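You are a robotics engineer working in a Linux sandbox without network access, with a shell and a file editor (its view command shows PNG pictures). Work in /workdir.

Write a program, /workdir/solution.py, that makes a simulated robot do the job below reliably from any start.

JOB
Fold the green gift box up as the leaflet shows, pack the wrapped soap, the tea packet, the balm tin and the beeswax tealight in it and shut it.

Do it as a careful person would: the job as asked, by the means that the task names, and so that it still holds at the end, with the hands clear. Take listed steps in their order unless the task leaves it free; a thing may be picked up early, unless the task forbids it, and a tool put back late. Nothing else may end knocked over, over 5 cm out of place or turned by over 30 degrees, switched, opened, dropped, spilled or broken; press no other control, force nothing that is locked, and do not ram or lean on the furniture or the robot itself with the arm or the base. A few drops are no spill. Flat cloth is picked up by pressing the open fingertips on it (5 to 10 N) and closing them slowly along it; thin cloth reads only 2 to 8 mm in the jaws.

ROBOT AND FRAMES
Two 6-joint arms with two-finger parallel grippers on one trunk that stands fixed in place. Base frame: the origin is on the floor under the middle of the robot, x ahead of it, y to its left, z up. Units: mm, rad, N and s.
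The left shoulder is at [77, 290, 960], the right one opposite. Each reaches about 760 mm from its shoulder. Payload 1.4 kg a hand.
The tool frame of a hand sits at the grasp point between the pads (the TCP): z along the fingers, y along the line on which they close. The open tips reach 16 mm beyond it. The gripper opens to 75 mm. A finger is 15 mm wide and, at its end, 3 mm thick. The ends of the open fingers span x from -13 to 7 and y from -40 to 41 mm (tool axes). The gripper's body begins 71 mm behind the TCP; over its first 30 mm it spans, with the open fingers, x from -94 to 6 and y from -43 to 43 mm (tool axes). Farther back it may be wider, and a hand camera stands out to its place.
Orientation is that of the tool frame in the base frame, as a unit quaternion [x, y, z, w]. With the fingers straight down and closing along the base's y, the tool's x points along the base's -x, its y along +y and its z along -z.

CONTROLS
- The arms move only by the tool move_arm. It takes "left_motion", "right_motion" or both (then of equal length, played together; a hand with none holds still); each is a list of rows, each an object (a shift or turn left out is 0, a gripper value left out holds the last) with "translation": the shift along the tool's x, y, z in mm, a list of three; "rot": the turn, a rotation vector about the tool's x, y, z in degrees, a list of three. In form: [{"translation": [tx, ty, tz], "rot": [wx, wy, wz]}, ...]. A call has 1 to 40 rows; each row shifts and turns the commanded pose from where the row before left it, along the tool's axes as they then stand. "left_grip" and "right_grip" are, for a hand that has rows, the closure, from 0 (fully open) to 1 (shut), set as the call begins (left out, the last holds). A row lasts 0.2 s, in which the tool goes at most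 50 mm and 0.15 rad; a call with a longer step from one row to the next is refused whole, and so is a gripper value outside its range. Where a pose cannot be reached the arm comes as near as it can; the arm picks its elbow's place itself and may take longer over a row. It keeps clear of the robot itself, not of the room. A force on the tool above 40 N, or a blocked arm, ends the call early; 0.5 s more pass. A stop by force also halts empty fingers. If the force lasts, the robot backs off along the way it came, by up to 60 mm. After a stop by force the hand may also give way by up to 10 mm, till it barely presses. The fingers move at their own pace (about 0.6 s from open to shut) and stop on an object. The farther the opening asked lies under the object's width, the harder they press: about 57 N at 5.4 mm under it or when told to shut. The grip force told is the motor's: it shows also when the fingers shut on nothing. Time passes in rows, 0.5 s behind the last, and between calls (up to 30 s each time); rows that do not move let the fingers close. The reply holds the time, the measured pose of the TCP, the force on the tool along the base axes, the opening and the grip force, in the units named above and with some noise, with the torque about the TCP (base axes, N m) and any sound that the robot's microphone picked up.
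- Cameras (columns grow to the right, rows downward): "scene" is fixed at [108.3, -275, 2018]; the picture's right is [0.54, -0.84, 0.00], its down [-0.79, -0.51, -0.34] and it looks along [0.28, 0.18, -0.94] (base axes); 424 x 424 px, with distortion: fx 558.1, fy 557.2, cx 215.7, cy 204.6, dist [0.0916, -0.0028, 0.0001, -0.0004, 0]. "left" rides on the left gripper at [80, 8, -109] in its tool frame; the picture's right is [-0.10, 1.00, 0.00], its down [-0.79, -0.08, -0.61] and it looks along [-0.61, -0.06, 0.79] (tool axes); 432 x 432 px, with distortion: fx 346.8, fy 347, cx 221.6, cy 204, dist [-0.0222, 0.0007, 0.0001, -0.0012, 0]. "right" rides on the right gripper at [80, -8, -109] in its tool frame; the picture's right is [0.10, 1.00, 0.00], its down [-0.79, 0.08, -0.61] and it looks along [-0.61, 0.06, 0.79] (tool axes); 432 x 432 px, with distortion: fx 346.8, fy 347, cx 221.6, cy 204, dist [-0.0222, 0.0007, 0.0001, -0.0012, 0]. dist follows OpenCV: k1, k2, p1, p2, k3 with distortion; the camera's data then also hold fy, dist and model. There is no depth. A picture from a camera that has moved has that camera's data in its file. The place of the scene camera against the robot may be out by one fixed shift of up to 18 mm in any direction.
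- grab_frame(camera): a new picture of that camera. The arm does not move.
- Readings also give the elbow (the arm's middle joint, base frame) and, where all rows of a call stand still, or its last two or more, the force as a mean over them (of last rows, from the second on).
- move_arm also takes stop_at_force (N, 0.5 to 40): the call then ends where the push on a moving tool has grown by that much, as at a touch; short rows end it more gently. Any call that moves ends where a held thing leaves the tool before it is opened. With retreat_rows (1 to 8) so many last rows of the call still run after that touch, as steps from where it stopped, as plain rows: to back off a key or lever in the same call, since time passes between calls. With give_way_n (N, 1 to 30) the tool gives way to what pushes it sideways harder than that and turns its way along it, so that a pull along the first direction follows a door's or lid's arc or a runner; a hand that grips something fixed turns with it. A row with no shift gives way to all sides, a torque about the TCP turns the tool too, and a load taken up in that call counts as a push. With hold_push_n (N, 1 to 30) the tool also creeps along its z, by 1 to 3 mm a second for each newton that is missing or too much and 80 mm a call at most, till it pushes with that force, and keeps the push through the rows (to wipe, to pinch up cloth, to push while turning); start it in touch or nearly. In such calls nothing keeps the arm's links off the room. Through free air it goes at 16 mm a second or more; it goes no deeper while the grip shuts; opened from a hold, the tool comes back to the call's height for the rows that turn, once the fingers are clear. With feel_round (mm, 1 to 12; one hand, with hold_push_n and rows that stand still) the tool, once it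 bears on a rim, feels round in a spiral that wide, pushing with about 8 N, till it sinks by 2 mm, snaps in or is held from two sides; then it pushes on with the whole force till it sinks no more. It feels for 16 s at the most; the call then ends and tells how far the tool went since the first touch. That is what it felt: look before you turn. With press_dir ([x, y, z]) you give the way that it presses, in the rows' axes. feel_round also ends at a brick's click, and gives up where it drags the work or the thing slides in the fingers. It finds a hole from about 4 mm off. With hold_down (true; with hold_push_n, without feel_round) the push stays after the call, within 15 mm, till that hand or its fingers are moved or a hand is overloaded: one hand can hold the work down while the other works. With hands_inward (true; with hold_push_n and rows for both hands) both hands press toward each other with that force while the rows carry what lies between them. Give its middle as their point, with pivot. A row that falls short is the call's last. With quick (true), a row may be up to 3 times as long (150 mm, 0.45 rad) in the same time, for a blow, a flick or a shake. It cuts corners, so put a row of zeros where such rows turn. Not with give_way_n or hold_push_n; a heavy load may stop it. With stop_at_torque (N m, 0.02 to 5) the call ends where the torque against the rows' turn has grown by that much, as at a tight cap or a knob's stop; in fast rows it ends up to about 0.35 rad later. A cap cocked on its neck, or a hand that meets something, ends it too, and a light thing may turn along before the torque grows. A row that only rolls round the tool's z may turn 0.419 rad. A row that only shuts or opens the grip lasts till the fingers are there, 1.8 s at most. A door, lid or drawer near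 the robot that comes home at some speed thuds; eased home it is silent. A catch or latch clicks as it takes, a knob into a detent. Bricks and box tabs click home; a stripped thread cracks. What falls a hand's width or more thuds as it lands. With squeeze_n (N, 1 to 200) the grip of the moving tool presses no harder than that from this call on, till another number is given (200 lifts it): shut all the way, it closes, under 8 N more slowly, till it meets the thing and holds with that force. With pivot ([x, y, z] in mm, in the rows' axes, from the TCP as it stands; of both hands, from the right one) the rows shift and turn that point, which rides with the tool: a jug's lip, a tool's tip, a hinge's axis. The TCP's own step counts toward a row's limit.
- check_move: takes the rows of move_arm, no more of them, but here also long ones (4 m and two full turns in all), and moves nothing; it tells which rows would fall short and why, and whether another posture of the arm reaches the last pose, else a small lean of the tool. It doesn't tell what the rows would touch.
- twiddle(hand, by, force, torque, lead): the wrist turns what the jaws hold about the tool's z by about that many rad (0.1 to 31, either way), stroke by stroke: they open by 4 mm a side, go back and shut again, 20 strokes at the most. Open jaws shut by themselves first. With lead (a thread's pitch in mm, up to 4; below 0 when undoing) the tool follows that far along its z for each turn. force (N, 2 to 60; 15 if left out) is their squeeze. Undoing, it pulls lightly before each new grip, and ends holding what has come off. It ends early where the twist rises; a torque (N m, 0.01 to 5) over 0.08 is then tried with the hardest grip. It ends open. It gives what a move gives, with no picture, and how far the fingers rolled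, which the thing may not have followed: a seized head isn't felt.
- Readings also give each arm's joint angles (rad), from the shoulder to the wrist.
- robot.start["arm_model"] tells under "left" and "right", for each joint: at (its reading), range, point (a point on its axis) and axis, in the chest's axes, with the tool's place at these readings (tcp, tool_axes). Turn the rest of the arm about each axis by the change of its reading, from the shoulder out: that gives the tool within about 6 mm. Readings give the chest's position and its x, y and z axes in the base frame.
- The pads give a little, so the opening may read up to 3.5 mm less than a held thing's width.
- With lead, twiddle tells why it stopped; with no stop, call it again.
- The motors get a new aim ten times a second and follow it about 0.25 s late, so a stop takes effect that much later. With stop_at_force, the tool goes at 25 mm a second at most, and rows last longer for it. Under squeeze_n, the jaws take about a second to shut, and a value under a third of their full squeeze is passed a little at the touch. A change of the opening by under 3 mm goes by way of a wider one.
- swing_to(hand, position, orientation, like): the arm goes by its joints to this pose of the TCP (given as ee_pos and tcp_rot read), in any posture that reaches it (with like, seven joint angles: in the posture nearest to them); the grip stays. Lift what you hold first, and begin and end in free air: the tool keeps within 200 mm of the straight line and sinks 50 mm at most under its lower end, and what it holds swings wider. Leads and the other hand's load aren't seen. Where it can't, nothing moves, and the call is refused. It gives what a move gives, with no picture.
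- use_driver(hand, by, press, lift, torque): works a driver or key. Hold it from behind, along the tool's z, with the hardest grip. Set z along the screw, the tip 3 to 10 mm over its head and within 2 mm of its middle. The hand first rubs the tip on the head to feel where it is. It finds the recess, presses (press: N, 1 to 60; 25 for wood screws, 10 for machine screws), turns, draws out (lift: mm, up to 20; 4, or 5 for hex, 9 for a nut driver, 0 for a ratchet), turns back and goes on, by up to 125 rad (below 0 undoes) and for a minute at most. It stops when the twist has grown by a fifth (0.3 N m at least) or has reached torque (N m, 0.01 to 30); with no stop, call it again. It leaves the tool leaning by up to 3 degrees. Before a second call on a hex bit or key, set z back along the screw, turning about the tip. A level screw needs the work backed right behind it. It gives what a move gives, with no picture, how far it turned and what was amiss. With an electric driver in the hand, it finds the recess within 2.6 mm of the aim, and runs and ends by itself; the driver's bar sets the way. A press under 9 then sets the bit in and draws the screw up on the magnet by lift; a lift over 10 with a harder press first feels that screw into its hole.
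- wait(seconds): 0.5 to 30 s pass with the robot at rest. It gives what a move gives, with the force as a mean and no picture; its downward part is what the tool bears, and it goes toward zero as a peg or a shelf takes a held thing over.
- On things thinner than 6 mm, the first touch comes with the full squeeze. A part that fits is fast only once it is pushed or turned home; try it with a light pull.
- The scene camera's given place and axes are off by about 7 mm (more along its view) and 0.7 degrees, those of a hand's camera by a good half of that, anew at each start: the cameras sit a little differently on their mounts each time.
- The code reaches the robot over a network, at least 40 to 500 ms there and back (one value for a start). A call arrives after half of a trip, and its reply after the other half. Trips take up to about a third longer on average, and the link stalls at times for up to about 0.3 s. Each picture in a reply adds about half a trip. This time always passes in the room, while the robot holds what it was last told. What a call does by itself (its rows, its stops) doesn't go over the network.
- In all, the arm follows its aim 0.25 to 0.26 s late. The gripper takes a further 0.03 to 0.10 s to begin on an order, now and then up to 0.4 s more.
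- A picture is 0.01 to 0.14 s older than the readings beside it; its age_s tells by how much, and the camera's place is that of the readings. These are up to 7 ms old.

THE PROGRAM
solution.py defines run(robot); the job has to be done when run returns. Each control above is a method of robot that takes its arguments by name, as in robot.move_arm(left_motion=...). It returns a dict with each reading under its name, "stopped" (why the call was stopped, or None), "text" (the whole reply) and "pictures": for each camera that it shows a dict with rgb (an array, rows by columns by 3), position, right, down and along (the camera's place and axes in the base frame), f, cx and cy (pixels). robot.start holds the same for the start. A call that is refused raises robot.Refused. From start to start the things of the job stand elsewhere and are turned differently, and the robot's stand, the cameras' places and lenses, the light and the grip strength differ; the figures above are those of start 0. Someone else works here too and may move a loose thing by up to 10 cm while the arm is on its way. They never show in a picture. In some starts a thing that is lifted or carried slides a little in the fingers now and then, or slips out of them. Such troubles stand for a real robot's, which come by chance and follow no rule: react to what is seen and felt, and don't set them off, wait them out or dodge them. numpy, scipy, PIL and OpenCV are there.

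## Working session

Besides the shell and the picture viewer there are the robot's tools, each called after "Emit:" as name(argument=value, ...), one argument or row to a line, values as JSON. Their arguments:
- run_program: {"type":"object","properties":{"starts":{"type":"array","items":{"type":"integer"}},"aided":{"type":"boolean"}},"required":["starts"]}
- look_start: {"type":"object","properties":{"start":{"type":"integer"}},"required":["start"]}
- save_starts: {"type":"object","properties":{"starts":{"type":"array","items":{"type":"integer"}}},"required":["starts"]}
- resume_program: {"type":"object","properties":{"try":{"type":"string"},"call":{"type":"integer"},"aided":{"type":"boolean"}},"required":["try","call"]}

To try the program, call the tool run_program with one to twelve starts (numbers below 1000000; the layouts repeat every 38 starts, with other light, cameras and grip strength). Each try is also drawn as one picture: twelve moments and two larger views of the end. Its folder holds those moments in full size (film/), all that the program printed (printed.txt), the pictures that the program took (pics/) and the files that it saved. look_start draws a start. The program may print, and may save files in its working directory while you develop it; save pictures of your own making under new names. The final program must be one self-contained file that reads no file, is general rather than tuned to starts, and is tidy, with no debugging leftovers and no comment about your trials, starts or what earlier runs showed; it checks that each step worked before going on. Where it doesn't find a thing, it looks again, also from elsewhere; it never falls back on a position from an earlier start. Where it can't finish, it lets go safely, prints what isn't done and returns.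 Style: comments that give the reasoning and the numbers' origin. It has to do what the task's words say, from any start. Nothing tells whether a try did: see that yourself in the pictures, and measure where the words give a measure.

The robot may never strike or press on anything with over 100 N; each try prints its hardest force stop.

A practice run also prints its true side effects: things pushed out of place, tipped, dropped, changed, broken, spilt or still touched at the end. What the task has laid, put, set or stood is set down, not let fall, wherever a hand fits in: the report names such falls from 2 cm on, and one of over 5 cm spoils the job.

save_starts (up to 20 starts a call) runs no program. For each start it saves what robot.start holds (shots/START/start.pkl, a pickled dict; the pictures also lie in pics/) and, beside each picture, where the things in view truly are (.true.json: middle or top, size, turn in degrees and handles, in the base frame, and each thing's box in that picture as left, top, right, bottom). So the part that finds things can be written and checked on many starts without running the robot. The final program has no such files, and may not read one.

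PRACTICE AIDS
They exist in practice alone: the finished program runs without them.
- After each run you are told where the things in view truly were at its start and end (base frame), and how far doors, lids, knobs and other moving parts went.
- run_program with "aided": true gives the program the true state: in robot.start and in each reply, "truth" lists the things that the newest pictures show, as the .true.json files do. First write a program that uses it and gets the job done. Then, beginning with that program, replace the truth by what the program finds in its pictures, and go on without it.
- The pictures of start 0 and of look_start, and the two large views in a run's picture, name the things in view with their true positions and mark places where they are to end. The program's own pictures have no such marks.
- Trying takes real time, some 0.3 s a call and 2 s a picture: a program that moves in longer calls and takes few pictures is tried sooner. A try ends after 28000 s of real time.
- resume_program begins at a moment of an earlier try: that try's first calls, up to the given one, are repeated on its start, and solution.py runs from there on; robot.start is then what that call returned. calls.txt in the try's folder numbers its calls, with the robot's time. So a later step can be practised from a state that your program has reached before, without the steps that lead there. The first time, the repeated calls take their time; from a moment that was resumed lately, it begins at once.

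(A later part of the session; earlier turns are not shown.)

```bash
cd /workdir; ls; ls -la src; wc -l src/*.py; cat mk2.sh; cat src/a_head.py src/b_arm.py
```

```text
__pycache__
dev
keep
mk.sh
mk2.sh
mont.py
pics
res.py
runs
shots
solution.py
src
start0
txt.py
total 140
drwxr-xr-x  2 agent agent  4096 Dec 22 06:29 .
drwxr-xr-x 10 agent agent  4096 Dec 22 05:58 ..
-rw-r--r--  1 agent agent  2218 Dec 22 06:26 a_head.py
-rw-r--r--  1 agent agent 13827 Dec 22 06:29 b_arm.py
-rw-r--r--  1 agent agent  7238 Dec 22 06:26 c_box.py
-rw-r--r--  1 agent agent 17582 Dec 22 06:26 d_see.py
-rw-r--r--  1 agent agent 12961 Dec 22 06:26 e_room.py
-rw-r--r--  1 agent agent  9737 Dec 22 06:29 f_rig.py
-rw-r--r--  1 agent agent  9790 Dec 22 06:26 g_look.py
-rw-r--r--  1 agent agent  8397 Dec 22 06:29 h_plan.py
-rw-r--r--  1 agent agent 28917 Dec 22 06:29 i_fold.py
    81 src/a_head.py
   279 src/b_arm.py
   148 src/c_box.py
   334 src/d_see.py
   252 src/e_room.py
   204 src/f_rig.py
   192 src/g_look.py
   167 src/h_plan.py
   504 src/i_fold.py
  2161 total
#!/bin/bash
# usage: mk2.sh [final]   builds solution.py from src
cd /workdir; cat src/[a-y]_*.py > /tmp/all.py
if [ "$1" = final ]; then grep -v '#DBG' /tmp/all.py > solution.py; else cat /tmp/all.py src/z_*.py > solution.py; fi
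python3 -m py_compile solution.py
"""Fold the green gift box, pack the four gifts and shut it.

The blank is the one known shape in view, so the hand cameras and the soft arms
are first calibrated on it. After that the program keeps a model of the box (its
place and the angle of every crease), fits it to new pictures after each step,
and goes on only when the fit shows that the step has worked.

Units: mm and N; joint angles in rad; crease angles, headings and leans in degrees.
"""
from collections import Counter, namedtuple
from functools import cache
from itertools import product

import cv2
import numpy as np
from scipy import ndimage
from scipy.optimize import brentq
from scipy.spatial import cKDTree
from scipy.spatial.distance import cdist
from scipy.spatial.transform import Rotation
import pickle, time  #DBG
np.set_printoptions(precision=1, suppress=True, linewidth=200)  #DBG

DEG = np.pi / 180
EX, EY, EZ = np.eye(3)
ZERO = np.zeros(3)
TABLE = 730.0  # height of the work top; the calibration takes up what it is out by


class Trouble(Exception):
    """A step cannot be done, or has not worked."""


class Stopped(Trouble):
    """The robot has ended a move early."""


def unit(v):
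    v = np.asarray(v, float)
    return v / np.linalg.norm(v, axis=-1, keepdims=True)


def cross(a, b):
    """Cross product of two plain vectors, without numpy's overhead."""
    return np.array([a[1] * b[2] - a[2] * b[1], a[2] * b[0] - a[0] * b[2], a[0] * b[1] - a[1] * b[0]])


def turn(vector):
    """Rotation matrix of a rotation vector (rad)."""
    return cv2.Rodrigues(np.asarray(vector, float))[0]


def turn_between(a, b):
    """Rotation vector that takes the axes a to the axes b, in the axes a."""
    return Rotation.from_matrix(a.T @ b).as_rotvec()


def spin(degrees):
    return turn(EZ * degrees * DEG)


def heading(v):
    return np.arctan2(v[1], v[0]) / DEG


def wrap(degrees, period=360):
    return (degrees + period / 2) % period - period / 2


def sin(degrees):
    return np.sin(degrees * DEG)


def cos(degrees):
    return np.cos(degrees * DEG)


def blend(first, last, steps):
    """Even steps from first (left out) to last."""
    return np.linspace(np.array(first, float), np.array(last, float), steps + 1)[1:]

# ---------------------------------------------------------------- the arms

HANDS = ('left', 'right')
OTHER = {'left': 'right', 'right': 'left'}
SIDE = {'left': 1.0, 'right': -1.0}

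# Joints, links and ranges as robot.start["arm_model"] gives them. The third of
# the seven joint readings never moves.
MOVING = [0, 1, 3, 4, 5, 6]
Q_MIN = np.array([-2.583, -1.536, 0.24, -1.536, 0.035, -2.059])
Q_MAX = np.array([3.019, 2.059, 3.054, 1.536, 3.107, 2.059])
UPPER_ARM, FOREARM, CRANK = 264.0, np.hypot(245, 60), np.arctan2(245, 60) - np.pi / 2
WRIST = np.array([44, 0, 166.3])  # the TCP seen from the wrist, tool axes
TIP = np.array([0, 0, 16.0])

# How the joints give, from comparing commands, readings and pictures: the
# motors' stiffness (N m/rad), the lag that friction leaves behind a command,
# the play between motor and link, and the links' sag (rad per N m of weight).
STIFFNESS = np.array([80, 80, 80, 10, 10, 10.0])
LAG = np.array([8, 22, 18, 15, 16, 16]) * 1e-3
PLAY = np.array([0.2, 0.1, 0.02, 0.05, 0.13, 0.11]) * DEG
SAG = np.array([0, 0.05, 0, 0.4, 0.3, 0]) * DEG


def shoulder(hand):
    return np.array([60, 300 * SIDE[hand], 960.0])


def forward(hand, q):
    """TCP, tool axes, and a point on each joint's axis with its direction."""
    side = SIDE[hand]
    plane = turn(-side * q[0] * EZ)
    pitch = q[1] + q[2] + q[3]
    points = [shoulder(hand)]
    for length, angle in ((20, np.pi / 2), (UPPER_ARM, q[1]), (FOREARM, q[1] + q[2] + CRANK), (74, pitch)):
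        points.append(points[-1] + length * (plane[:, 0] * np.sin(angle) + EZ * np.cos(angle)))
    pitched = plane @ turn(pitch * EY)
    tool = pitched @ turn(-side * (q[4] - np.pi / 2) * EX) @ turn(-side * q[5] * EZ)
    axes = [-side * EZ, plane[:, 1], plane[:, 1], plane[:, 1], -side * pitched[:, 0], -side * tool[:, 2]]
    return points[-1] + tool @ WRIST, tool, np.array(points + points[-1:]), np.array(axes)


def inverse(hand, p, tool):
    """Joint angles for one pose or an array of poses (elbow up).

    Also gives the reach left over (in 100 mm) and the joints' points and axes.
    """
    side, origin = SIDE[hand], shoulder(hand)
    wrist = p - tool @ WRIST - origin
    yaw = np.arctan2(wrist[..., 1], wrist[..., 0])
    out = np.stack([np.cos(yaw), np.sin(yaw), 0 * yaw], -1)
    across = np.stack([-np.sin(yaw), np.cos(yaw), 0 * yaw], -1)
    m0, m1, m2 = (out[..., None] * tool).sum(-2), (across[..., None] * tool).sum(-2), tool[..., 2, :]
    swing = np.arcsin(np.clip(-m1[..., 2], -1, 1))
    pitch = np.arctan2(m0[..., 2], m2[..., 2]) % (2 * np.pi)
    c, s = np.cos(pitch), np.sin(pitch)
    roll = np.arctan2(np.cos(swing) * m1[..., 0] + np.sin(swing) * (s * m0[..., 0] + c * m2[..., 0]),
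                      c * m0[..., 0] - s * m2[..., 0])
    r, z = np.hypot(wrist[..., 0], wrist[..., 1]) - 20 - 74 * s, wrist[..., 2] - 74 * c
    span = np.hypot(r, z)
    elbow = np.arccos(np.clip((span ** 2 - UPPER_ARM ** 2 - FOREARM ** 2) / (2 * UPPER_ARM * FOREARM), -1, 1))
    lift = np.arctan2(r, z) - np.arctan2(FOREARM * np.sin(elbow), UPPER_ARM + FOREARM * np.cos(elbow))
    q = np.stack([-side * yaw, lift, elbow - CRANK, pitch - lift - elbow + CRANK,
                  np.pi / 2 - side * swing, -side * roll], -1)

    def along(angle):
        return out * np.sin(angle)[..., None] + EZ * np.cos(angle)[..., None]

    points = np.stack([0 * out, 20 * out, 20 * out + UPPER_ARM * along(lift),
                       wrist - 74 * along(pitch), wrist, wrist], -2) + origin
    axes = np.stack([0 * out - side * EZ, across, across, across,
                     -side * along(pitch + np.pi / 2), -side * tool[..., 2]], -2)
    return q, (512 - span) / 100, points, axes


def weight_torques(hand, q):
    """Torque of the arm's own weight on each joint (N m); masses fitted to the sag."""
    _, tool, points, axes = forward(hand, q)
    masses = np.array([1.47, 0.98, 0.47, 0.4, 0.75]) * 9.81e-3
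    centres = np.vstack([(points[1:4] + points[2:5]) / 2, points[4] + tool[:, 2] * 20, points[4] + tool @ [5, 0, 80]])
    levers = centres[None] - points[:, None]
    carried = np.arange(1, 6)[None] >= np.arange(6)[:, None]
    return ((levers[..., 0] * axes[:, 1:2] - levers[..., 1] * axes[:, :1]) * carried) @ masses


def strain(levers, axes, lead):
    """Share of the allowed lead of the command over the joints that a push uses.

    The robot calls the arm blocked when the wrist's pitch trails by about 0.13
    rad, another joint by 0.18 rad or the tool by 140 mm; friction takes its part.
    """
    shift = np.linalg.norm((levers * lead[..., None]).sum(-2), axis=-1)
    twist = np.linalg.norm((axes * lead[..., None]).sum(-2), axis=-1)
    return np.max([np.abs(lead[..., 3]) / 0.108, np.abs(lead).max(-1) / 0.15, shift / 102, twist / 0.29], 0)


def strongest_press(place, points, axes):
    """The hardest that the arm can press down at a place of its tool (N); takes arrays too."""
    levers = np.cross(axes, place[..., None, :] - points)
    return 1 / strain(levers, axes, levers[..., 2] / 1000 / STIFFNESS)


@cache
def hand_balls(hand, opening):
    """The hand as balls (x, y, z, radius) in the tool frame."""
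    parts = [((-12, 0, -72, 20), (-76, 0, -72, 20), 4), ((-44, 0, -100, 32), (-44, 0, -166, 32), 4),
             ((80, 8 * SIDE[hand], -109, 20),) * 2 + (1,), ((60, 6 * SIDE[hand], -107, 10), (0, 0, -105, 10), 4)]
    for k in (1, -1):
        parts += [((0, k * (opening / 2 + 2), 11, 5), (-3, k * (opening / 2 + 7), -45, 12), 6),
                  ((-12, k * (opening / 2 + 3), 2, 5), (-80, k * (opening / 2 + 10), -58, 14), 7),
                  ((-12, k * 44, -72, 18), (-76, k * 44, -72, 18), 4)]
    return np.vstack([np.linspace(*part) for part in parts])


# The fingers' ends are there to touch the card and the table; all else keeps off.
ENDS = hand_balls('left', 0)[:, 2] >= -15


def ball_gap(a, b):
    return (cdist(a[:, :3], b[:, :3]) - a[:, 3:] - b[:, 3]).min()


class Pose:
    """Where a point of the tool is to be, with what axes, and how it is to push."""

    def __init__(self, place, axes, point=TIP, force=ZERO, second=None):
        self.axes, self.point = axes, np.asarray(point, float)
        self.p = np.asarray(place, float) - axes @ self.point
        self.pushes = [(self.point, force)] + ([second] if second else [])

    @property
    def place(self):
        return self.p + self.axes @ self.point

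    def moved(self, shift):
        return Pose(self.place + shift, self.axes, self.point)

    def within(self, frame):
        """This pose in the room, when it is given in the frame of a box or a gift."""
        (_, force), *more = [(point, frame.axes @ force) for point, force in self.pushes]
        return Pose(frame.p + frame.axes @ self.place, frame.axes @ self.axes, self.point, force, *more)

    def line_to(self, goal, step):
        """Poses from here to the goal, no more than step mm and 0.1 rad apart."""
        rotation = turn_between(self.axes, goal.axes)
        count = int(max(np.linalg.norm(goal.p - self.p) / step, np.linalg.norm(rotation) / 0.1) + 1)
        return [Pose(self.p + (goal.p - self.p) * f, self.axes @ turn(rotation * f), ZERO) for f in blend(0, 1, count)]


class Arm:
    """One arm: its readings, its calibration and the command it was last given."""

    def __init__(self, hand, start):
        self.hand, self.origin = hand, shoulder(hand)
        # Found by the calibration: the joints' zeros, then shift and turn of
        # the shoulder, then shift and turn of the camera on its mount.
        self.errors = np.zeros(18)
        self.load = np.zeros((0, 3))  # corners of what the hand carries, tool frame
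        self.read(start)
        self.forget_command()

    def read(self, reply):
        self.read_p = np.array(reply[self.hand + '_ee_pos'])
        self.read_axes = Rotation.from_quat(reply[self.hand + '_tcp_rot']).as_matrix()
        self.q = inverse(self.hand, self.read_p, self.read_axes)[0]
        self.opening = reply[self.hand + '_opening']
        self.force = np.array(reply[self.hand + '_force'])
        self.torque = np.array(reply[self.hand + '_torque'])

    def forget_command(self):
        """After a stop the robot's command is where the arm stands."""
        self.command, self.aim = self.q.copy(), self.q.copy()
        self.way, self.trim = np.zeros(6), np.zeros(6)

    def lean_on_play(self):
        """Which side of its play each joint lies on: its motor has last pulled toward the command."""
        return np.clip((self.q - self.command) / (0.6 * LAG), -1, 1)

    def true(self, q, play=0):
        """As forward(), for where the arm truly is at the readings q."""
        p, tool, points, axes = forward(self.hand, q + self.errors[:6] + SAG * weight_torques(self.hand, q) + PLAY * play)
        tilt = turn(self.errors[9:12])
        return self.to_room(p), tilt @ tool, self.to_room(points), axes @ tilt.T

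    def to_room(self, points):
        return self.origin + (points - self.origin) @ turn(self.errors[9:12]).T + self.errors[6:9]

    def pose(self):
        p, tool = self.true(self.q, self.lean_on_play())[:2]
        return Pose(p, tool, ZERO)

    def aimed_pose(self):
        p, tool = self.true(self.aim)[:2]
        return Pose(p, tool, ZERO)

    def where(self, point):
        """Where a point of the tool truly is."""
        pose = self.pose()
        return pose.p + pose.axes @ point

    def solve(self, p, tool):
        """Readings at which the tool is at these true poses (sag aside), and the room to the joints' stops."""
        tilt = turn(self.errors[9:12])
        links, reach, points, axes = inverse(self.hand, self.origin + (p - self.origin - self.errors[6:9]) @ tilt,
                                             tilt.T @ tool)
        q = links - self.errors[:6]
        room = np.minimum(np.minimum(q, links) - Q_MIN, Q_MAX - np.maximum(q, links)).min(-1)
        return q, np.minimum(room, reach), self.to_room(points), axes

    def balls(self, p, tool, points, opening):
        """The hand and the forearm as balls, for one pose or an array of poses."""
        hand = hand_balls(self.hand, round(opening))
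        t = np.linspace(0, 1, 7)[:, None]
        elbow, cuff, wrist = (points[..., None, k, :] for k in (2, 3, 4))
        centres = np.concatenate([hand[:, :3] @ np.swapaxes(tool, -1, -2) + p[..., None, :],
                                  wrist + (cuff - wrist) * t[::3], cuff + (elbow - cuff) * t], -2)
        radii = np.broadcast_to(np.r_[hand[:, 3], [34] * 3, [36] * 7], centres.shape[:-1])
        return np.concatenate([centres, radii[..., None]], -1)

    def balls_at(self, q, opening):
        return self.balls(*self.true(q)[:3], opening)

    def balls_now(self):
        return self.balls_at(self.q, self.opening)

    def target(self, pose):
        """Joint readings for a pose, and the lead beyond them that makes its push."""
        axes = pose.axes
        for _ in range(20):
            q, room, points, joint_axes = self.solve(pose.place - axes @ pose.point, axes)
            if room >= 0.04:
                break
            # At the edge of the range, keep the point and lean the hand outward.
            axes = turn(unit(cross(pose.place - self.origin, EZ)) * DEG) @ axes
        else:
            raise Trouble('the %s arm cannot reach %s' % (self.hand, pose.place.round()))
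        p = pose.place - axes @ pose.point
        lead = sum(np.cross(joint_axes, p + axes @ point - points) @ force for point, force in pose.pushes)
        lead = lead / 1000 / STIFFNESS
        lead /= max(1, strain(np.cross(joint_axes, p - points), joint_axes, lead))
        return np.r_[q - SAG * weight_torques(self.hand, q), lead]

    def correct(self, target):
        """Trim the command so that joints which have stuck short of the target get there."""
        error = target[:6] - self.q - PLAY * self.lean_on_play()
        stuck = np.abs(error) > 0.003
        lead = self.command - self.q - target[6:]
        self.aim, self.way = target[:6], np.where(stuck, np.sign(error), self.way)
        wanted = self.q + target[6:] + lead - np.clip(lead, -LAG, LAG) + 0.8 * error + LAG * self.way
        self.trim = np.where(stuck, wanted, self.command) - self.aim - target[6:] - (LAG + PLAY) * self.way

    def joint_line(self, start, goal):
        """Targets along a straight line of the joints, as fast as rows may go, easing in at the end."""
        poses = [forward(self.hand, q)[:2] for q in np.linspace(start, goal, 9)]
        pace = max(max(np.linalg.norm(a[0] - b[0]) / 40, np.linalg.norm(turn_between(a[1], b[1])) / 0.125)
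                   for a, b in zip(poses, poses[1:]))
        count = int(8 * pace) + 1
        return [np.r_[start + (goal - start) * k / (count + 0.4), np.zeros(6)]
                for k in [*range(1, count + 1), count + 0.3, count + 0.4]]

    def rows(self, targets):
        """Rows for move_arm. Each joint is led by its friction's lag, the way it is going."""
        rows = []
        p0, tool0 = forward(self.hand, self.command)[:2]
        for target in targets:
            self.way = np.clip(self.way + (target[:6] - self.aim) / 0.002, -1, 1)
            self.aim = target[:6]
            command = np.clip(self.aim + (LAG + PLAY) * self.way + self.trim + target[6:], Q_MIN + 0.03, Q_MAX - 0.03)
            while True:
                p, tool = forward(self.hand, command)[:2]
                rotation = turn_between(tool0, tool)
                excess = max(np.linalg.norm(p - p0) / 49, np.linalg.norm(rotation) / 0.147)
                if excess <= 1:
                    break
                command = self.command + (command - self.command) * 0.98 / excess
            rows.append({'translation': (tool0.T @ (p - p0)).tolist(), 'rot': (rotation / DEG).tolist()})
            self.command, p0, tool0 = command, p, tool
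        return rows
```

```bash
cd /workdir; cat src/c_box.py src/d_see.py
```

```text
# ---------------------------------------------------------------- the box

CARD = 3.0  # thickness of the board


def mirrored(outline):
    return [(-x, y) for x, y in outline[::-1]]


def both_halves(half):
    return half + mirrored(half)


# The flat blank, measured in calibrated pictures: x across, y from the middle
# of the base toward the lid. Each panel has its parent, a point of its crease,
# the way out from that crease, and its outline.
PANELS = {
    'base': (None, None, None, both_halves([(86.4, -69), (86.4, 69)])),
    'front': ('base', (0, -69), (0, -1), both_halves([(88.4, -119), (88.4, -69)])),
    'top': ('front', (0, -119), (0, -1), both_halves([(84.4, -124.8), (84.4, -119)])),
    'inner': ('top', (0, -124.8), (0, -1), both_halves([(81.4, -173.3), (84.4, -124.8)])),
    'back': ('base', (0, 69), (0, 1), both_halves([(87.2, 69), (87.2, 118)])),
    'lid': ('back', (0, 118), (0, 1), both_halves([(83.5, 118), (83.5, 246)])),
    'flap': ('lid', (0, 246), (0, 1), both_halves([(78.3, 246), (66.3, 287.6)])),
}
HALF_PANELS = {
    'side': ('base', (86.4, 0), (1, 0), [(86.4, -66.3), (136.3, -66.3), (136.3, 66.3), (86.4, 66.3)]),
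    'front ear': ('side', (86.4, -66.3), (0, -1),
                  [(90.8, -126.3), (124.6, -126.3), (134.4, -106), (134.4, -66.3), (90.8, -66.3)]),
    'back ear': ('side', (86.4, 66.3), (0, 1),
                 [(90.6, 66.3), (134.5, 66.3), (134.5, 101.8), (124.6, 122), (90.6, 122)]),
    'wing': ('lid', (82, 195), (1, 0),
             [(82, 123.9), (92, 126.6), (102, 133.7), (110, 144), (118, 157.3), (124, 169.8), (124, 223.8), (82, 240.7)]),
    'tab': ('inner', (48, -173.3), (0, -1), [(32, -176), (64, -176), (65.5, -173.3), (30.5, -173.3)]),
}
for _name, (_parent, _point, _out, _outline) in HALF_PANELS.items():
    for _mark, _sign in (('+', 1), ('-', -1)):
        PANELS[_name + _mark] = (_parent + _mark * (_parent in HALF_PANELS), (_point[0] * _sign, _point[1]),
                                 (_out[0] * _sign, _out[1]), _outline if _sign > 0 else mirrored(_outline))
NAMES = list(PANELS)
CREASES = [name for name in NAMES[1:] if not name.startswith('tab')]
SLOT = (29.5, 66.5, -65, -60.4)  # |x| and y of the two slots in the base


def family(name):
    """A panel and all that hang on it."""
    return [name] + [kin for child in NAMES if PANELS[child][0] == name for kin in family(child)]


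class Plate:
    """A panel as a convex solid, with points along its rim and over its face."""

    def __init__(self, outline):
        corners = np.c_[outline, np.zeros(len(outline))]
        sides = np.roll(corners, -1, 0) - corners
        outward = unit(np.cross(sides, EZ))
        self.corners = corners
        self.normals = np.vstack([EZ, -EZ, outward])
        self.offsets = np.r_[CARD, 0, (outward * corners).sum(1)]
        counts = (np.linalg.norm(sides, axis=1) // 5).astype(int)
        self.rim = np.vstack([c + s * (np.arange(n)[:, None] + 0.5) / max(n, 1) for c, s, n in zip(corners, sides, counts)])
        self.rim_way = np.repeat(unit(sides), counts, 0)
        low, high = corners.min(0), corners.max(0)
        grid = np.array(list(product(np.arange(low[0], high[0], 16), np.arange(low[1], high[1], 16), [0])))
        grid = grid[(grid @ outward.T < self.offsets[2:] - 4).all(1)]
        self.cloud = np.vstack([corners, self.rim[::2], grid]) + EZ * CARD / 2

    def hit(self, origin, rays):
        """Where rays (in the blank's frame) first meet the plate, and whether on a face."""
        speed = self.normals @ rays.T
        with np.errstate(divide='ignore', invalid='ignore'):
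            depth = (self.offsets - self.normals @ origin)[:, None].astype(np.float32) / speed
        entries = np.where(speed < 0, depth, 0)
        enter, leave = entries.max(0), np.where(speed > 0, depth, np.inf).min(0)
        return np.where((enter < leave) & (enter > 0), enter, np.inf), entries[:2].max(0) >= enter


PLATES = {name: Plate(panel[3]) for name, panel in PANELS.items()}


class Box:
    """Place and heading of the base on the table, and each crease's angle from flat."""

    def __init__(self, place, yaw, angles=None):
        self.p, self.yaw, self.axes = np.array([*place, TABLE][:3], float), yaw, spin(yaw)
        self.angles = {**dict.fromkeys(NAMES, 0.0), **(angles or {})}
        self.frames = {'base': (self.axes, self.p)}

    def bent(self, angles):
        return Box(self.p, self.yaw, {**self.angles, **angles})

    def bend(self, name):
        """A crease's angle; the two creases at the wall's top count as one."""
        return self.angles[name] + self.angles['inner'] * (name == 'top')

    def at(self, *local):
        return self.p + self.axes @ local

    def local(self, points):
        return (points - self.p) @ self.axes

    def frame(self, name):
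        """Axes and origin that take the flat blank's coordinates to the room, for one panel."""
        if name not in self.frames:
            parent, point, out, _ = PANELS[name]
            axes, origin = self.frame(parent)
            point = np.array([*point, CARD / 2])
            fold = turn(cross([*out, 0], EZ) * self.angles[name] * DEG)
            self.frames[name] = axes @ fold, origin + axes @ (point - fold @ point)
        return self.frames[name]

    def on(self, name, points):
        axes, origin = self.frame(name)
        return np.asarray(points, float) @ axes.T + origin

    def crease(self, name):
        """A point of the crease, the way out from it with the panel unfolded, and the axis of the fold."""
        parent, point, out, _ = PANELS[name]
        axes = self.frame(parent)[0]
        return self.on(parent, [*point, CARD / 2]), axes @ [*out, 0], axes @ cross([*out, 0], EZ)

    def cloud(self, without=()):
        return np.vstack([self.on(name, PLATES[name].cloud) for name in NAMES if name not in without])

    def cast(self, origin, rays, names=NAMES):
        """For each ray: depth of the nearest panel, its index (-1 for none), and whether it shows green."""
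        depth = np.full(len(rays), np.inf)
        index, green = np.full(len(rays), -1), np.zeros(len(rays), bool)
        for name in names:
            axes, shift = self.frame(name)
            start, ways = (origin - shift) @ axes, rays @ axes
            near, face = PLATES[name].hit(start, ways)
            first = np.nonzero(near < depth)[0]
            depth[first], index[first], green[first] = near[first], NAMES.index(name), face[first]
            if name == 'base':
                x, y, _ = (start + ways[first] * near[first, None]).T
                green[first] &= ~((np.abs(x) > SLOT[0]) & (np.abs(x) < SLOT[1]) & (y > SLOT[2]) & (y < SLOT[3]))
        return depth, index, green

    def corners(self, names=NAMES):
        return np.vstack([self.on(name, PLATES[name].corners) for name in names])

    def rims(self, names):
        """Points on the rims of both faces of some panels, the rims' directions, and the panels' indices."""
        parts = [(self.on(name, plate.rim + EZ * z), plate.rim_way @ self.frame(name)[0].T, [k] * len(plate.rim))
                 for k, (name, plate) in enumerate(PLATES.items()) if name in names for z in (0, CARD)]
        return [np.concatenate(part) for part in zip(*parts)]

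# ---------------------------------------------------------------- seeing the box

def camera_pose(picture):
    axes = np.column_stack([picture['right'], picture['down'], picture['along']])
    return np.array(picture['position'], float), Rotation.from_matrix(axes).as_matrix()


def sample(image, pixels, border=cv2.BORDER_REPLICATE):
    return cv2.remap(image, pixels.astype(np.float32), None, cv2.INTER_LINEAR, borderMode=border)


def twist(point, axis):
    """A turn about an axis through a point, as the speed of the origin and the spin."""
    return np.r_[cross(point, axis), axis]


def slides_and_turns(point, axes):
    return [np.r_[axis, ZERO] for axis in axes.T] + [twist(point, axis) for axis in axes.T]


class Camera:
    """A hand camera: its lens, and its seat on the hand."""

    def __init__(self, arm, picture):
        self.arm = arm
        self.focus = np.array([picture['f'], picture.get('fy', picture['f'])])
        self.centre = np.array([picture['cx'], picture['cy']])
        self.size = np.array(picture['rgb'].shape[1::-1])
        position, axes = camera_pose(picture)
        self.given = arm.read_axes.T @ (position - arm.read_p), arm.read_axes.T @ axes

    def seat(self, slack=0):
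        """The camera's true place and axes in the tool frame."""
        errors = self.arm.errors[12:] + slack
        return self.given[0] + errors[:3], turn(errors[3:]) @ self.given[1]

    def pixels(self, local):
        return local[..., :2] / np.maximum(local[..., 2:], 1) * self.focus + self.centre

    def within(self, pixels):
        return ((pixels > 2) & (pixels < self.size - 3)).all(-1)

    def hand_mask(self, opening):
        """Pixels that the camera's own hand may cover."""
        place, axes = self.seat()
        mask = np.zeros(self.size[::-1], np.uint8)
        solids = [list(product((-80, 8), (-55, 55), (-58, -75)))]
        # A finger's corners as x, thickness and z; it is straight on the camera's side.
        for k, part in product((1, -1), ([(6, 3, 16), (-4, 3, 16), (6, 7, -14), (-30, 7, -14)],
                                         [(6, 7, -14), (-30, 7, -14), (8, 26, -60), (-70, 26, -60)])):
            solids.append([(x, k * (opening / 2 + y), z) for x, thick, z in part for y in (0, thick)])
        for solid in solids:
            cv2.fillConvexPoly(mask, cv2.convexHull(self.pixels((solid - place) @ axes).astype(np.int32)), 1)
        rim = 13 if self.arm.errors.any() else 41  # wide until the camera's seat is known
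        return cv2.dilate(mask, cv2.getStructuringElement(cv2.MORPH_ELLIPSE, (rim, rim)))


class View:
    """A picture, freed of distortion, with the arm's state when it was taken."""

    def __init__(self, camera, picture, in_the_way):
        self.camera, self.arm, self.in_the_way = camera, camera.arm, in_the_way
        self.opening, self.play = self.arm.opening, self.arm.lean_on_play()
        lens = np.vstack([np.c_[np.diag(camera.focus), camera.centre], EZ])
        rgb = cv2.undistort(np.ascontiguousarray(picture['rgb']), lens, np.array(picture.get('dist', [0.0] * 5)))
        self.rgb = rgb.astype(np.float32)
        position, axes = camera_pose(picture)
        tool = axes @ camera.given[1].T
        self.q = inverse(self.arm.hand, position - tool @ camera.given[0], tool)[0]
        self.slack = np.zeros(6)  # what the calibration leaves unexplained in this one picture
        # Green over red is about +0.3 on the card, 0 on the robot and -0.2 on wood, in sun or shade.
        red, green = self.rgb[..., 0], self.rgb[..., 1]
        self.excess = green - red
        self.greenness = cv2.GaussianBlur(self.excess / (green + red + 20), (0, 0), 0.6)
        self.place()
        self.mask()

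    def place(self):
        """Set the camera's pose from the calibration as it now stands."""
        self.tool_p, self.tool, self.joints, self.joint_axes = self.arm.true(self.q, self.play)
        place, axes = self.camera.seat(self.slack)
        self.p, self.axes = self.tool_p + self.tool @ place, self.tool @ axes

    def mask(self, gifts=()):
        """Mark what the robot hides, and where it or a gift may stand in front of the card."""
        self.hidden = self.camera.hand_mask(self.opening)
        for ball in self.in_the_way:
            depth = (ball[:3] - self.p) @ self.axes[:, 2]
            if depth > ball[3] + 20:
                size = (ball[3] * 1.3 + 12) * self.camera.focus[0] / depth
                cv2.circle(self.hidden, self.project(ball[:3]).astype(int).tolist(), int(size), 1, -1)
        covered = self.hidden.copy()
        for gift in gifts:
            corners = gift.corners(5)
            if ((corners - self.p) @ self.axes[:, 2]).min() > 20:
                cv2.fillConvexPoly(covered, cv2.convexHull(self.project(corners).astype(np.int32)), 1)
        self.covered = covered.astype(np.float32)
        self.unknown = self.covered * (self.greenness < 0.14)

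    def project(self, points):
        return self.camera.pixels((points - self.p) @ self.axes)

    def rays(self, pixels):
        flat = (pixels - self.camera.centre) / self.camera.focus
        return np.concatenate([flat, np.ones_like(flat[..., :1])], -1) @ self.axes.T

    def feet(self, points, height=0.0):
        """Where the lines of sight through points meet a level plane."""
        rays = points - self.p
        return self.p + rays * (TABLE + height - self.p[2]) / np.minimum(rays[..., 2:], -1e-3)

    def shows(self, pixels):
        return (sample(self.hidden, pixels) == 0) & self.camera.within(pixels)

    def gains(self, points, normals):
        """How far points move along directions in the picture (px) with a twist."""
        local = (points - self.p) @ self.axes
        gain = normals * self.camera.focus / local[:, 2:]
        gain = np.c_[gain, -(gain * local[:, :2]).sum(1) / local[:, 2]] @ self.axes.T
        return np.c_[gain, np.cross(points, gain)]

    def seen(self, pixels):
        """+1 where the picture is green, -1 where it is not, 0 where it cannot tell."""
        vote = np.clip((self.greenness - 0.12) / 0.08, -1, 1) * (1 - self.unknown)
        return sample(vote, pixels, cv2.BORDER_CONSTANT)

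    def error_twists(self):
        """How the camera moves with each of the arm's 18 errors."""
        return np.array([twist(p, a) for p, a in zip(self.joints, self.joint_axes)]
                        + slides_and_turns(self.joints[0], np.eye(3)) + slides_and_turns(self.p, self.tool))

    def edges(self, box, reach, names=NAMES):
        """Look for the box's green edges within reach (px) of where the model has them.

        Gives, for each edge point that should show: its panel, how far off it
        was found (nan if not at all), and the change of that with a twist.
        """
        points, ways, panel = box.rims(names)
        pixels = self.project(points)
        keep = self.camera.within(pixels) & ((points - self.p) @ self.axes[:, 2] > 60)
        points, ways, panel, pixels = points[keep], ways[keep], panel[keep], pixels[keep]
        normal = unit((self.project(points + ways) - pixels)[:, ::-1] * [1, -1] + 1e-9)
        # An edge shows where the model is green on one side only, by this panel's doing.
        sides = np.vstack([pixels + 0.3 * normal, pixels - 0.3 * normal])
        _, index, green = (a.reshape(2, -1) for a in box.cast(self.p, self.rays(sides)))
        keep = (green[0] != green[1]) & (index == panel).any(0)
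        normal = np.where(green[0, :, None], -normal, normal)
        points, panel, pixels, normal = points[keep], panel[keep], pixels[keep], normal[keep]
        if not len(points):
            return panel, np.zeros(0), np.zeros((0, 6))
        steps = np.arange(-reach - 1.5, reach + 1.6, 0.5)
        line = pixels[:, None] + normal[:, None] * steps[:, None]
        greenness, excess = sample(self.greenness, line), sample(self.excess, line)
        clear = (sample(self.unknown, line) < 0.1) & self.camera.within(line)
        steps = steps[3:-3]
        fall = (greenness[:, :-6] - greenness[:, 6:]) * (greenness[:, :-6] > 0.1) * (greenness[:, 6:] < 0.13)
        fall *= clear[:, :-6] & clear[:, 6:]
        best = (fall * np.exp(-0.5 * (steps / reach) ** 2)).argmax(1)
        found = fall[np.arange(len(best)), best] > 0.1
        # The ratio's edge leans toward the darker side; the plain difference's does not.
        slope = (excess[:, 2:-4] - excess[:, 4:-2]) * (np.abs(steps - steps[best, None]) < 2.1)
        slope = np.maximum(slope - 0.5 * slope.max(1, keepdims=True), 0) + 1e-9
        miss = np.where(found, (slope * steps).sum(1) / slope.sum(1), np.nan)
        keep = found | clear[:, len(steps) // 2 + 6]
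        return panel[keep], miss[keep], self.gains(points, normal)[keep]


def fingertips(views):
    """Where the open fingertips are in the pictures of one camera, as pairs of tool point and pixel.

    In the mean of pictures from several sides only the hand stays sharp and dark.
    """
    view, cell, found = views[0], 0.25, []
    mean = np.mean([other.rgb[..., 1] for other in views], 0)
    for k in (1, -1):
        z, y = np.mgrid[0:28:cell, 28:52:cell]
        plane = np.stack([np.full(z.shape, 5.8), k * y, z], -1)  # the fingers' straight side
        patch = sample(mean, view.project(view.tool_p + plane @ view.tool.T))
        finger, ground = np.percentile(patch[:24], 15), np.median(patch[-24:])
        labels = ndimage.label(patch < 0.4 * finger + 0.6 * ground)[0]
        dark = labels == np.bincount(labels[0], minlength=2)[1:].argmax() + 1
        end = np.nonzero(dark.any(1))[0].max(initial=0)
        if ground > finger + 30 and 30 < end < 100:
            # 3 mm from its end, a finger's outside is 41 mm from the middle.
            outer = np.nonzero(dark[end - 12])[0].max()
            pixel = view.project(view.tool_p + view.tool @ plane[end, outer])
            found.append((view, np.array([5.8, k * 41, 16]), pixel))
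    return found


# Spread of an arm's errors from start to start (see Arm.errors), and of one picture's slack.
ERROR_SPREAD = np.array([0.01, 0.015, 0.015, 0.06, 0.04, 0.06, 12, 12, 8] + [0.015] * 3 + [4] * 3 + [0.007] * 3)
SLACK_SPREAD = np.array([0.3] * 3 + [0.0012] * 3)
CARRIES = np.array([[name in family(crease) for crease in CREASES] for name in NAMES])


def box_state(box):
    return np.r_[box.p[:2], box.yaw, [box.angles[name] for name in CREASES]]


def box_from(state):
    return Box(state[:2], state[2], dict(zip(CREASES, state[3:])))


def fit_boxes(groups, reaches, calibrate=False, tips=(), names=NAMES):
    """Fit boxes to the edges in their views, by reweighted least squares.

    Each group is a box, the spread of its state (as in box_state), and the views
    that show it. With calibrate, the arms' errors are fitted along. Gives each
    box with the spread left and the share of its edges that lie where they should.
    """
    arms = {view.arm.hand: view.arm for _, _, views in groups for view in views}
    size = len(CREASES) + 3
    first = np.concatenate([box_state(box) for box, _, _ in groups] + [np.zeros(18)] * 2)
    spread = np.concatenate([spread for _, spread, _ in groups] + [ERROR_SPREAD] * 2)
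    state = first.copy()
    columns = {hand: size * len(groups) + 18 * k + np.arange(18) for k, hand in enumerate(HANDS)}
    if calibrate:
        for hand, arm in arms.items():
            state[columns[hand]] = arm.errors
    for reach in reaches:
        normal, pull = np.diag(spread ** -2.0), (first - state) / spread ** 2
        slacks, shares = [], []
        for g, (_, _, views) in enumerate(groups):
            own = size * g + np.arange(size)
            box = box_from(state[own])
            twists = np.array([np.r_[EX, ZERO], np.r_[EY, ZERO], twist(box.p, EZ * DEG)]
                              + [twist(point, axis * DEG) for point, _, axis in map(box.crease, CREASES)])
            misses = []
            for view in views:
                view.place()
                panel, miss, gain = view.edges(box, reach, names)
                misses.append(miss)
                found = np.isfinite(miss)
                panel, miss, gain = panel[found], miss[found], gain[found]
                by_error = -gain @ view.error_twists().T
                slopes = np.c_[gain @ twists.T * np.c_[np.ones((len(miss), 3)), CARRIES[panel]], by_error * calibrate]
                # Neighbouring points share their errors, so each counts as a quarter.
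                scale = max(0.7, reach / 4)
                weight = (1 / (1 + (miss / scale) ** 2) / scale ** 2 / 4)[:, None]
                # The picture's slack is solved for and taken out of the joint problem.
                by_slack = by_error[:, 12:]
                loose = np.linalg.inv(by_slack.T @ (by_slack * weight) + np.diag(SLACK_SPREAD ** -2.0))
                coupling = slopes.T @ (by_slack * weight)
                slack_pull = (by_slack * weight).T @ miss - view.slack / SLACK_SPREAD ** 2
                used = np.r_[own, columns[view.arm.hand]]
                normal[np.ix_(used, used)] += slopes.T @ (slopes * weight) - coupling @ loose @ coupling.T
                pull[used] += (slopes * weight).T @ miss - coupling @ loose @ slack_pull
                slacks.append((view, used, loose, coupling, slack_pull))
            misses = np.concatenate(misses)
            shares.append((np.abs(misses) < 1.5).sum() / (len(misses) + 10))
        for view, point, pixel in tips:
            point = view.tool_p + view.tool @ point
            slopes = -view.gains(np.array([point, point]), np.eye(2)) @ view.error_twists()[12:].T
            used = columns[view.arm.hand][12:]
            normal[np.ix_(used, used)] += slopes.T @ slopes  # found to about a pixel
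            pull[used] += slopes.T @ (pixel - view.project(point))
        covariance = np.linalg.inv(normal)
        step = covariance @ pull
        state += step
        if calibrate:
            for hand, arm in arms.items():
                arm.errors = state[columns[hand]]
        for view, used, loose, coupling, slack_pull in slacks:
            view.slack = view.slack + loose @ (slack_pull - coupling.T @ step[used])
            view.place()
    left = np.sqrt(np.diag(covariance))
    fit_boxes.left = left  #DBG
    return [(box_from(state[size * g:size * (g + 1)]), left[size * g:size * (g + 1)], share)
            for g, share in enumerate(shares)]


def table_grid(low, high, cell, height=0.0):
    x, y = np.meshgrid(np.arange(low[0], high[0], cell), np.arange(low[1], high[1], cell), indexing='ij')
    return np.stack([x, y, np.full(x.shape, TABLE + height)], -1)


def paint(image, cells, value):
    """Fill the hull of points that are given as row and column."""
    hull = cv2.convexHull(np.round(np.clip(cells[:, 1::-1], -2000, 2000) * 16).astype(np.int32))
    cv2.fillConvexPoly(image, hull, value, shift=4)


def search_box(views, box, radius, yaws, play):
    """The place within radius of the box, and the heading among yaws, that covers the green best.

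    Pictures and the box's shadow from each camera are laid on the table and slid
    over each other. Each picture may be out by play (mm).
    """
    cell, half = 5.0, 330.0
    grid = table_grid(box.p - radius - half, box.p + radius + half + 1, cell, CARD)
    pictures = [view.seen(view.project(grid)) for view in views]
    spread = np.ones((2 * int(play / cell) + 1,) * 2, np.uint8)
    best = (-np.inf, box)
    for yaw in yaws:
        turned, total = Box(box.p, yaw, box.angles), 0
        for view, picture in zip(views, pictures):
            shadow = np.zeros((int(2 * half / cell) + 1,) * 2, np.float32)
            for name, plate in PLATES.items():
                paint(shadow, (view.feet(turned.on(name, plate.corners + EZ * CARD), CARD) - box.p + half) / cell, 1)
            score = cv2.matchTemplate(picture, shadow, cv2.TM_CCORR)
            total = total + cv2.dilate(score, spread) + 0.2 * score
        at = np.unravel_index(total.argmax(), total.shape)
        if total[at] > best[0]:
            best = total[at], Box(box.p[:2] - radius + np.array(at) * cell, yaw, box.angles)
    return best[1], best[0] * cell ** 2



def scan_crease(views, box, name):
    """Try a crease at all angles, and keep the one at which its panel's edges show best."""
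    # The wall's top is too narrow to show, so it is judged by the inner wall, and folds first.
    shown = 'inner' if name == 'top' else name
    length = np.ptp(PLATES[shown].corners @ [*PANELS[shown][2], 0])
    best = (-np.inf, box)
    for angle in np.arange(-50 if 'ear' in name else -5, 190 if name == 'top' else 130, 200 / length):
        trial = box.bent({'top': min(angle, 90), 'inner': max(angle - 90, 0)} if name == 'top' else {name: angle})
        miss = np.concatenate([view.edges(trial, 3, [shown])[1] for view in views])
        score = np.nansum(1.6 - (miss / 3.5) ** 2) - 0.6 * len(miss) - 0.05 * abs(angle - box.bend(name))
        best = max(best, (score, trial), key=lambda entry: entry[0])
    return best[1]


def measure_box(views, guess, unsure):
    """Fit the box to views, from a guess in which the creases `unsure` (parents first) may be far off."""
    loose = [kin for name in unsure for kin in family(name)]
    spread = np.r_[8, 8, 3, [3] * len(CREASES)]
    for view in views:
        view.slack = np.zeros(6)
    box = fit_boxes([(guess, spread, views)], (18, 12, 7, 4), names=[n for n in NAMES if n not in loose])[0][0]
    for name in unsure:
        box = scan_crease(views, box, name)
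    spread[3:] += 7 * np.isin(CREASES, loose)
    return fit_boxes([(box, spread, views)], (6, 4, 3, 3))[0]
```

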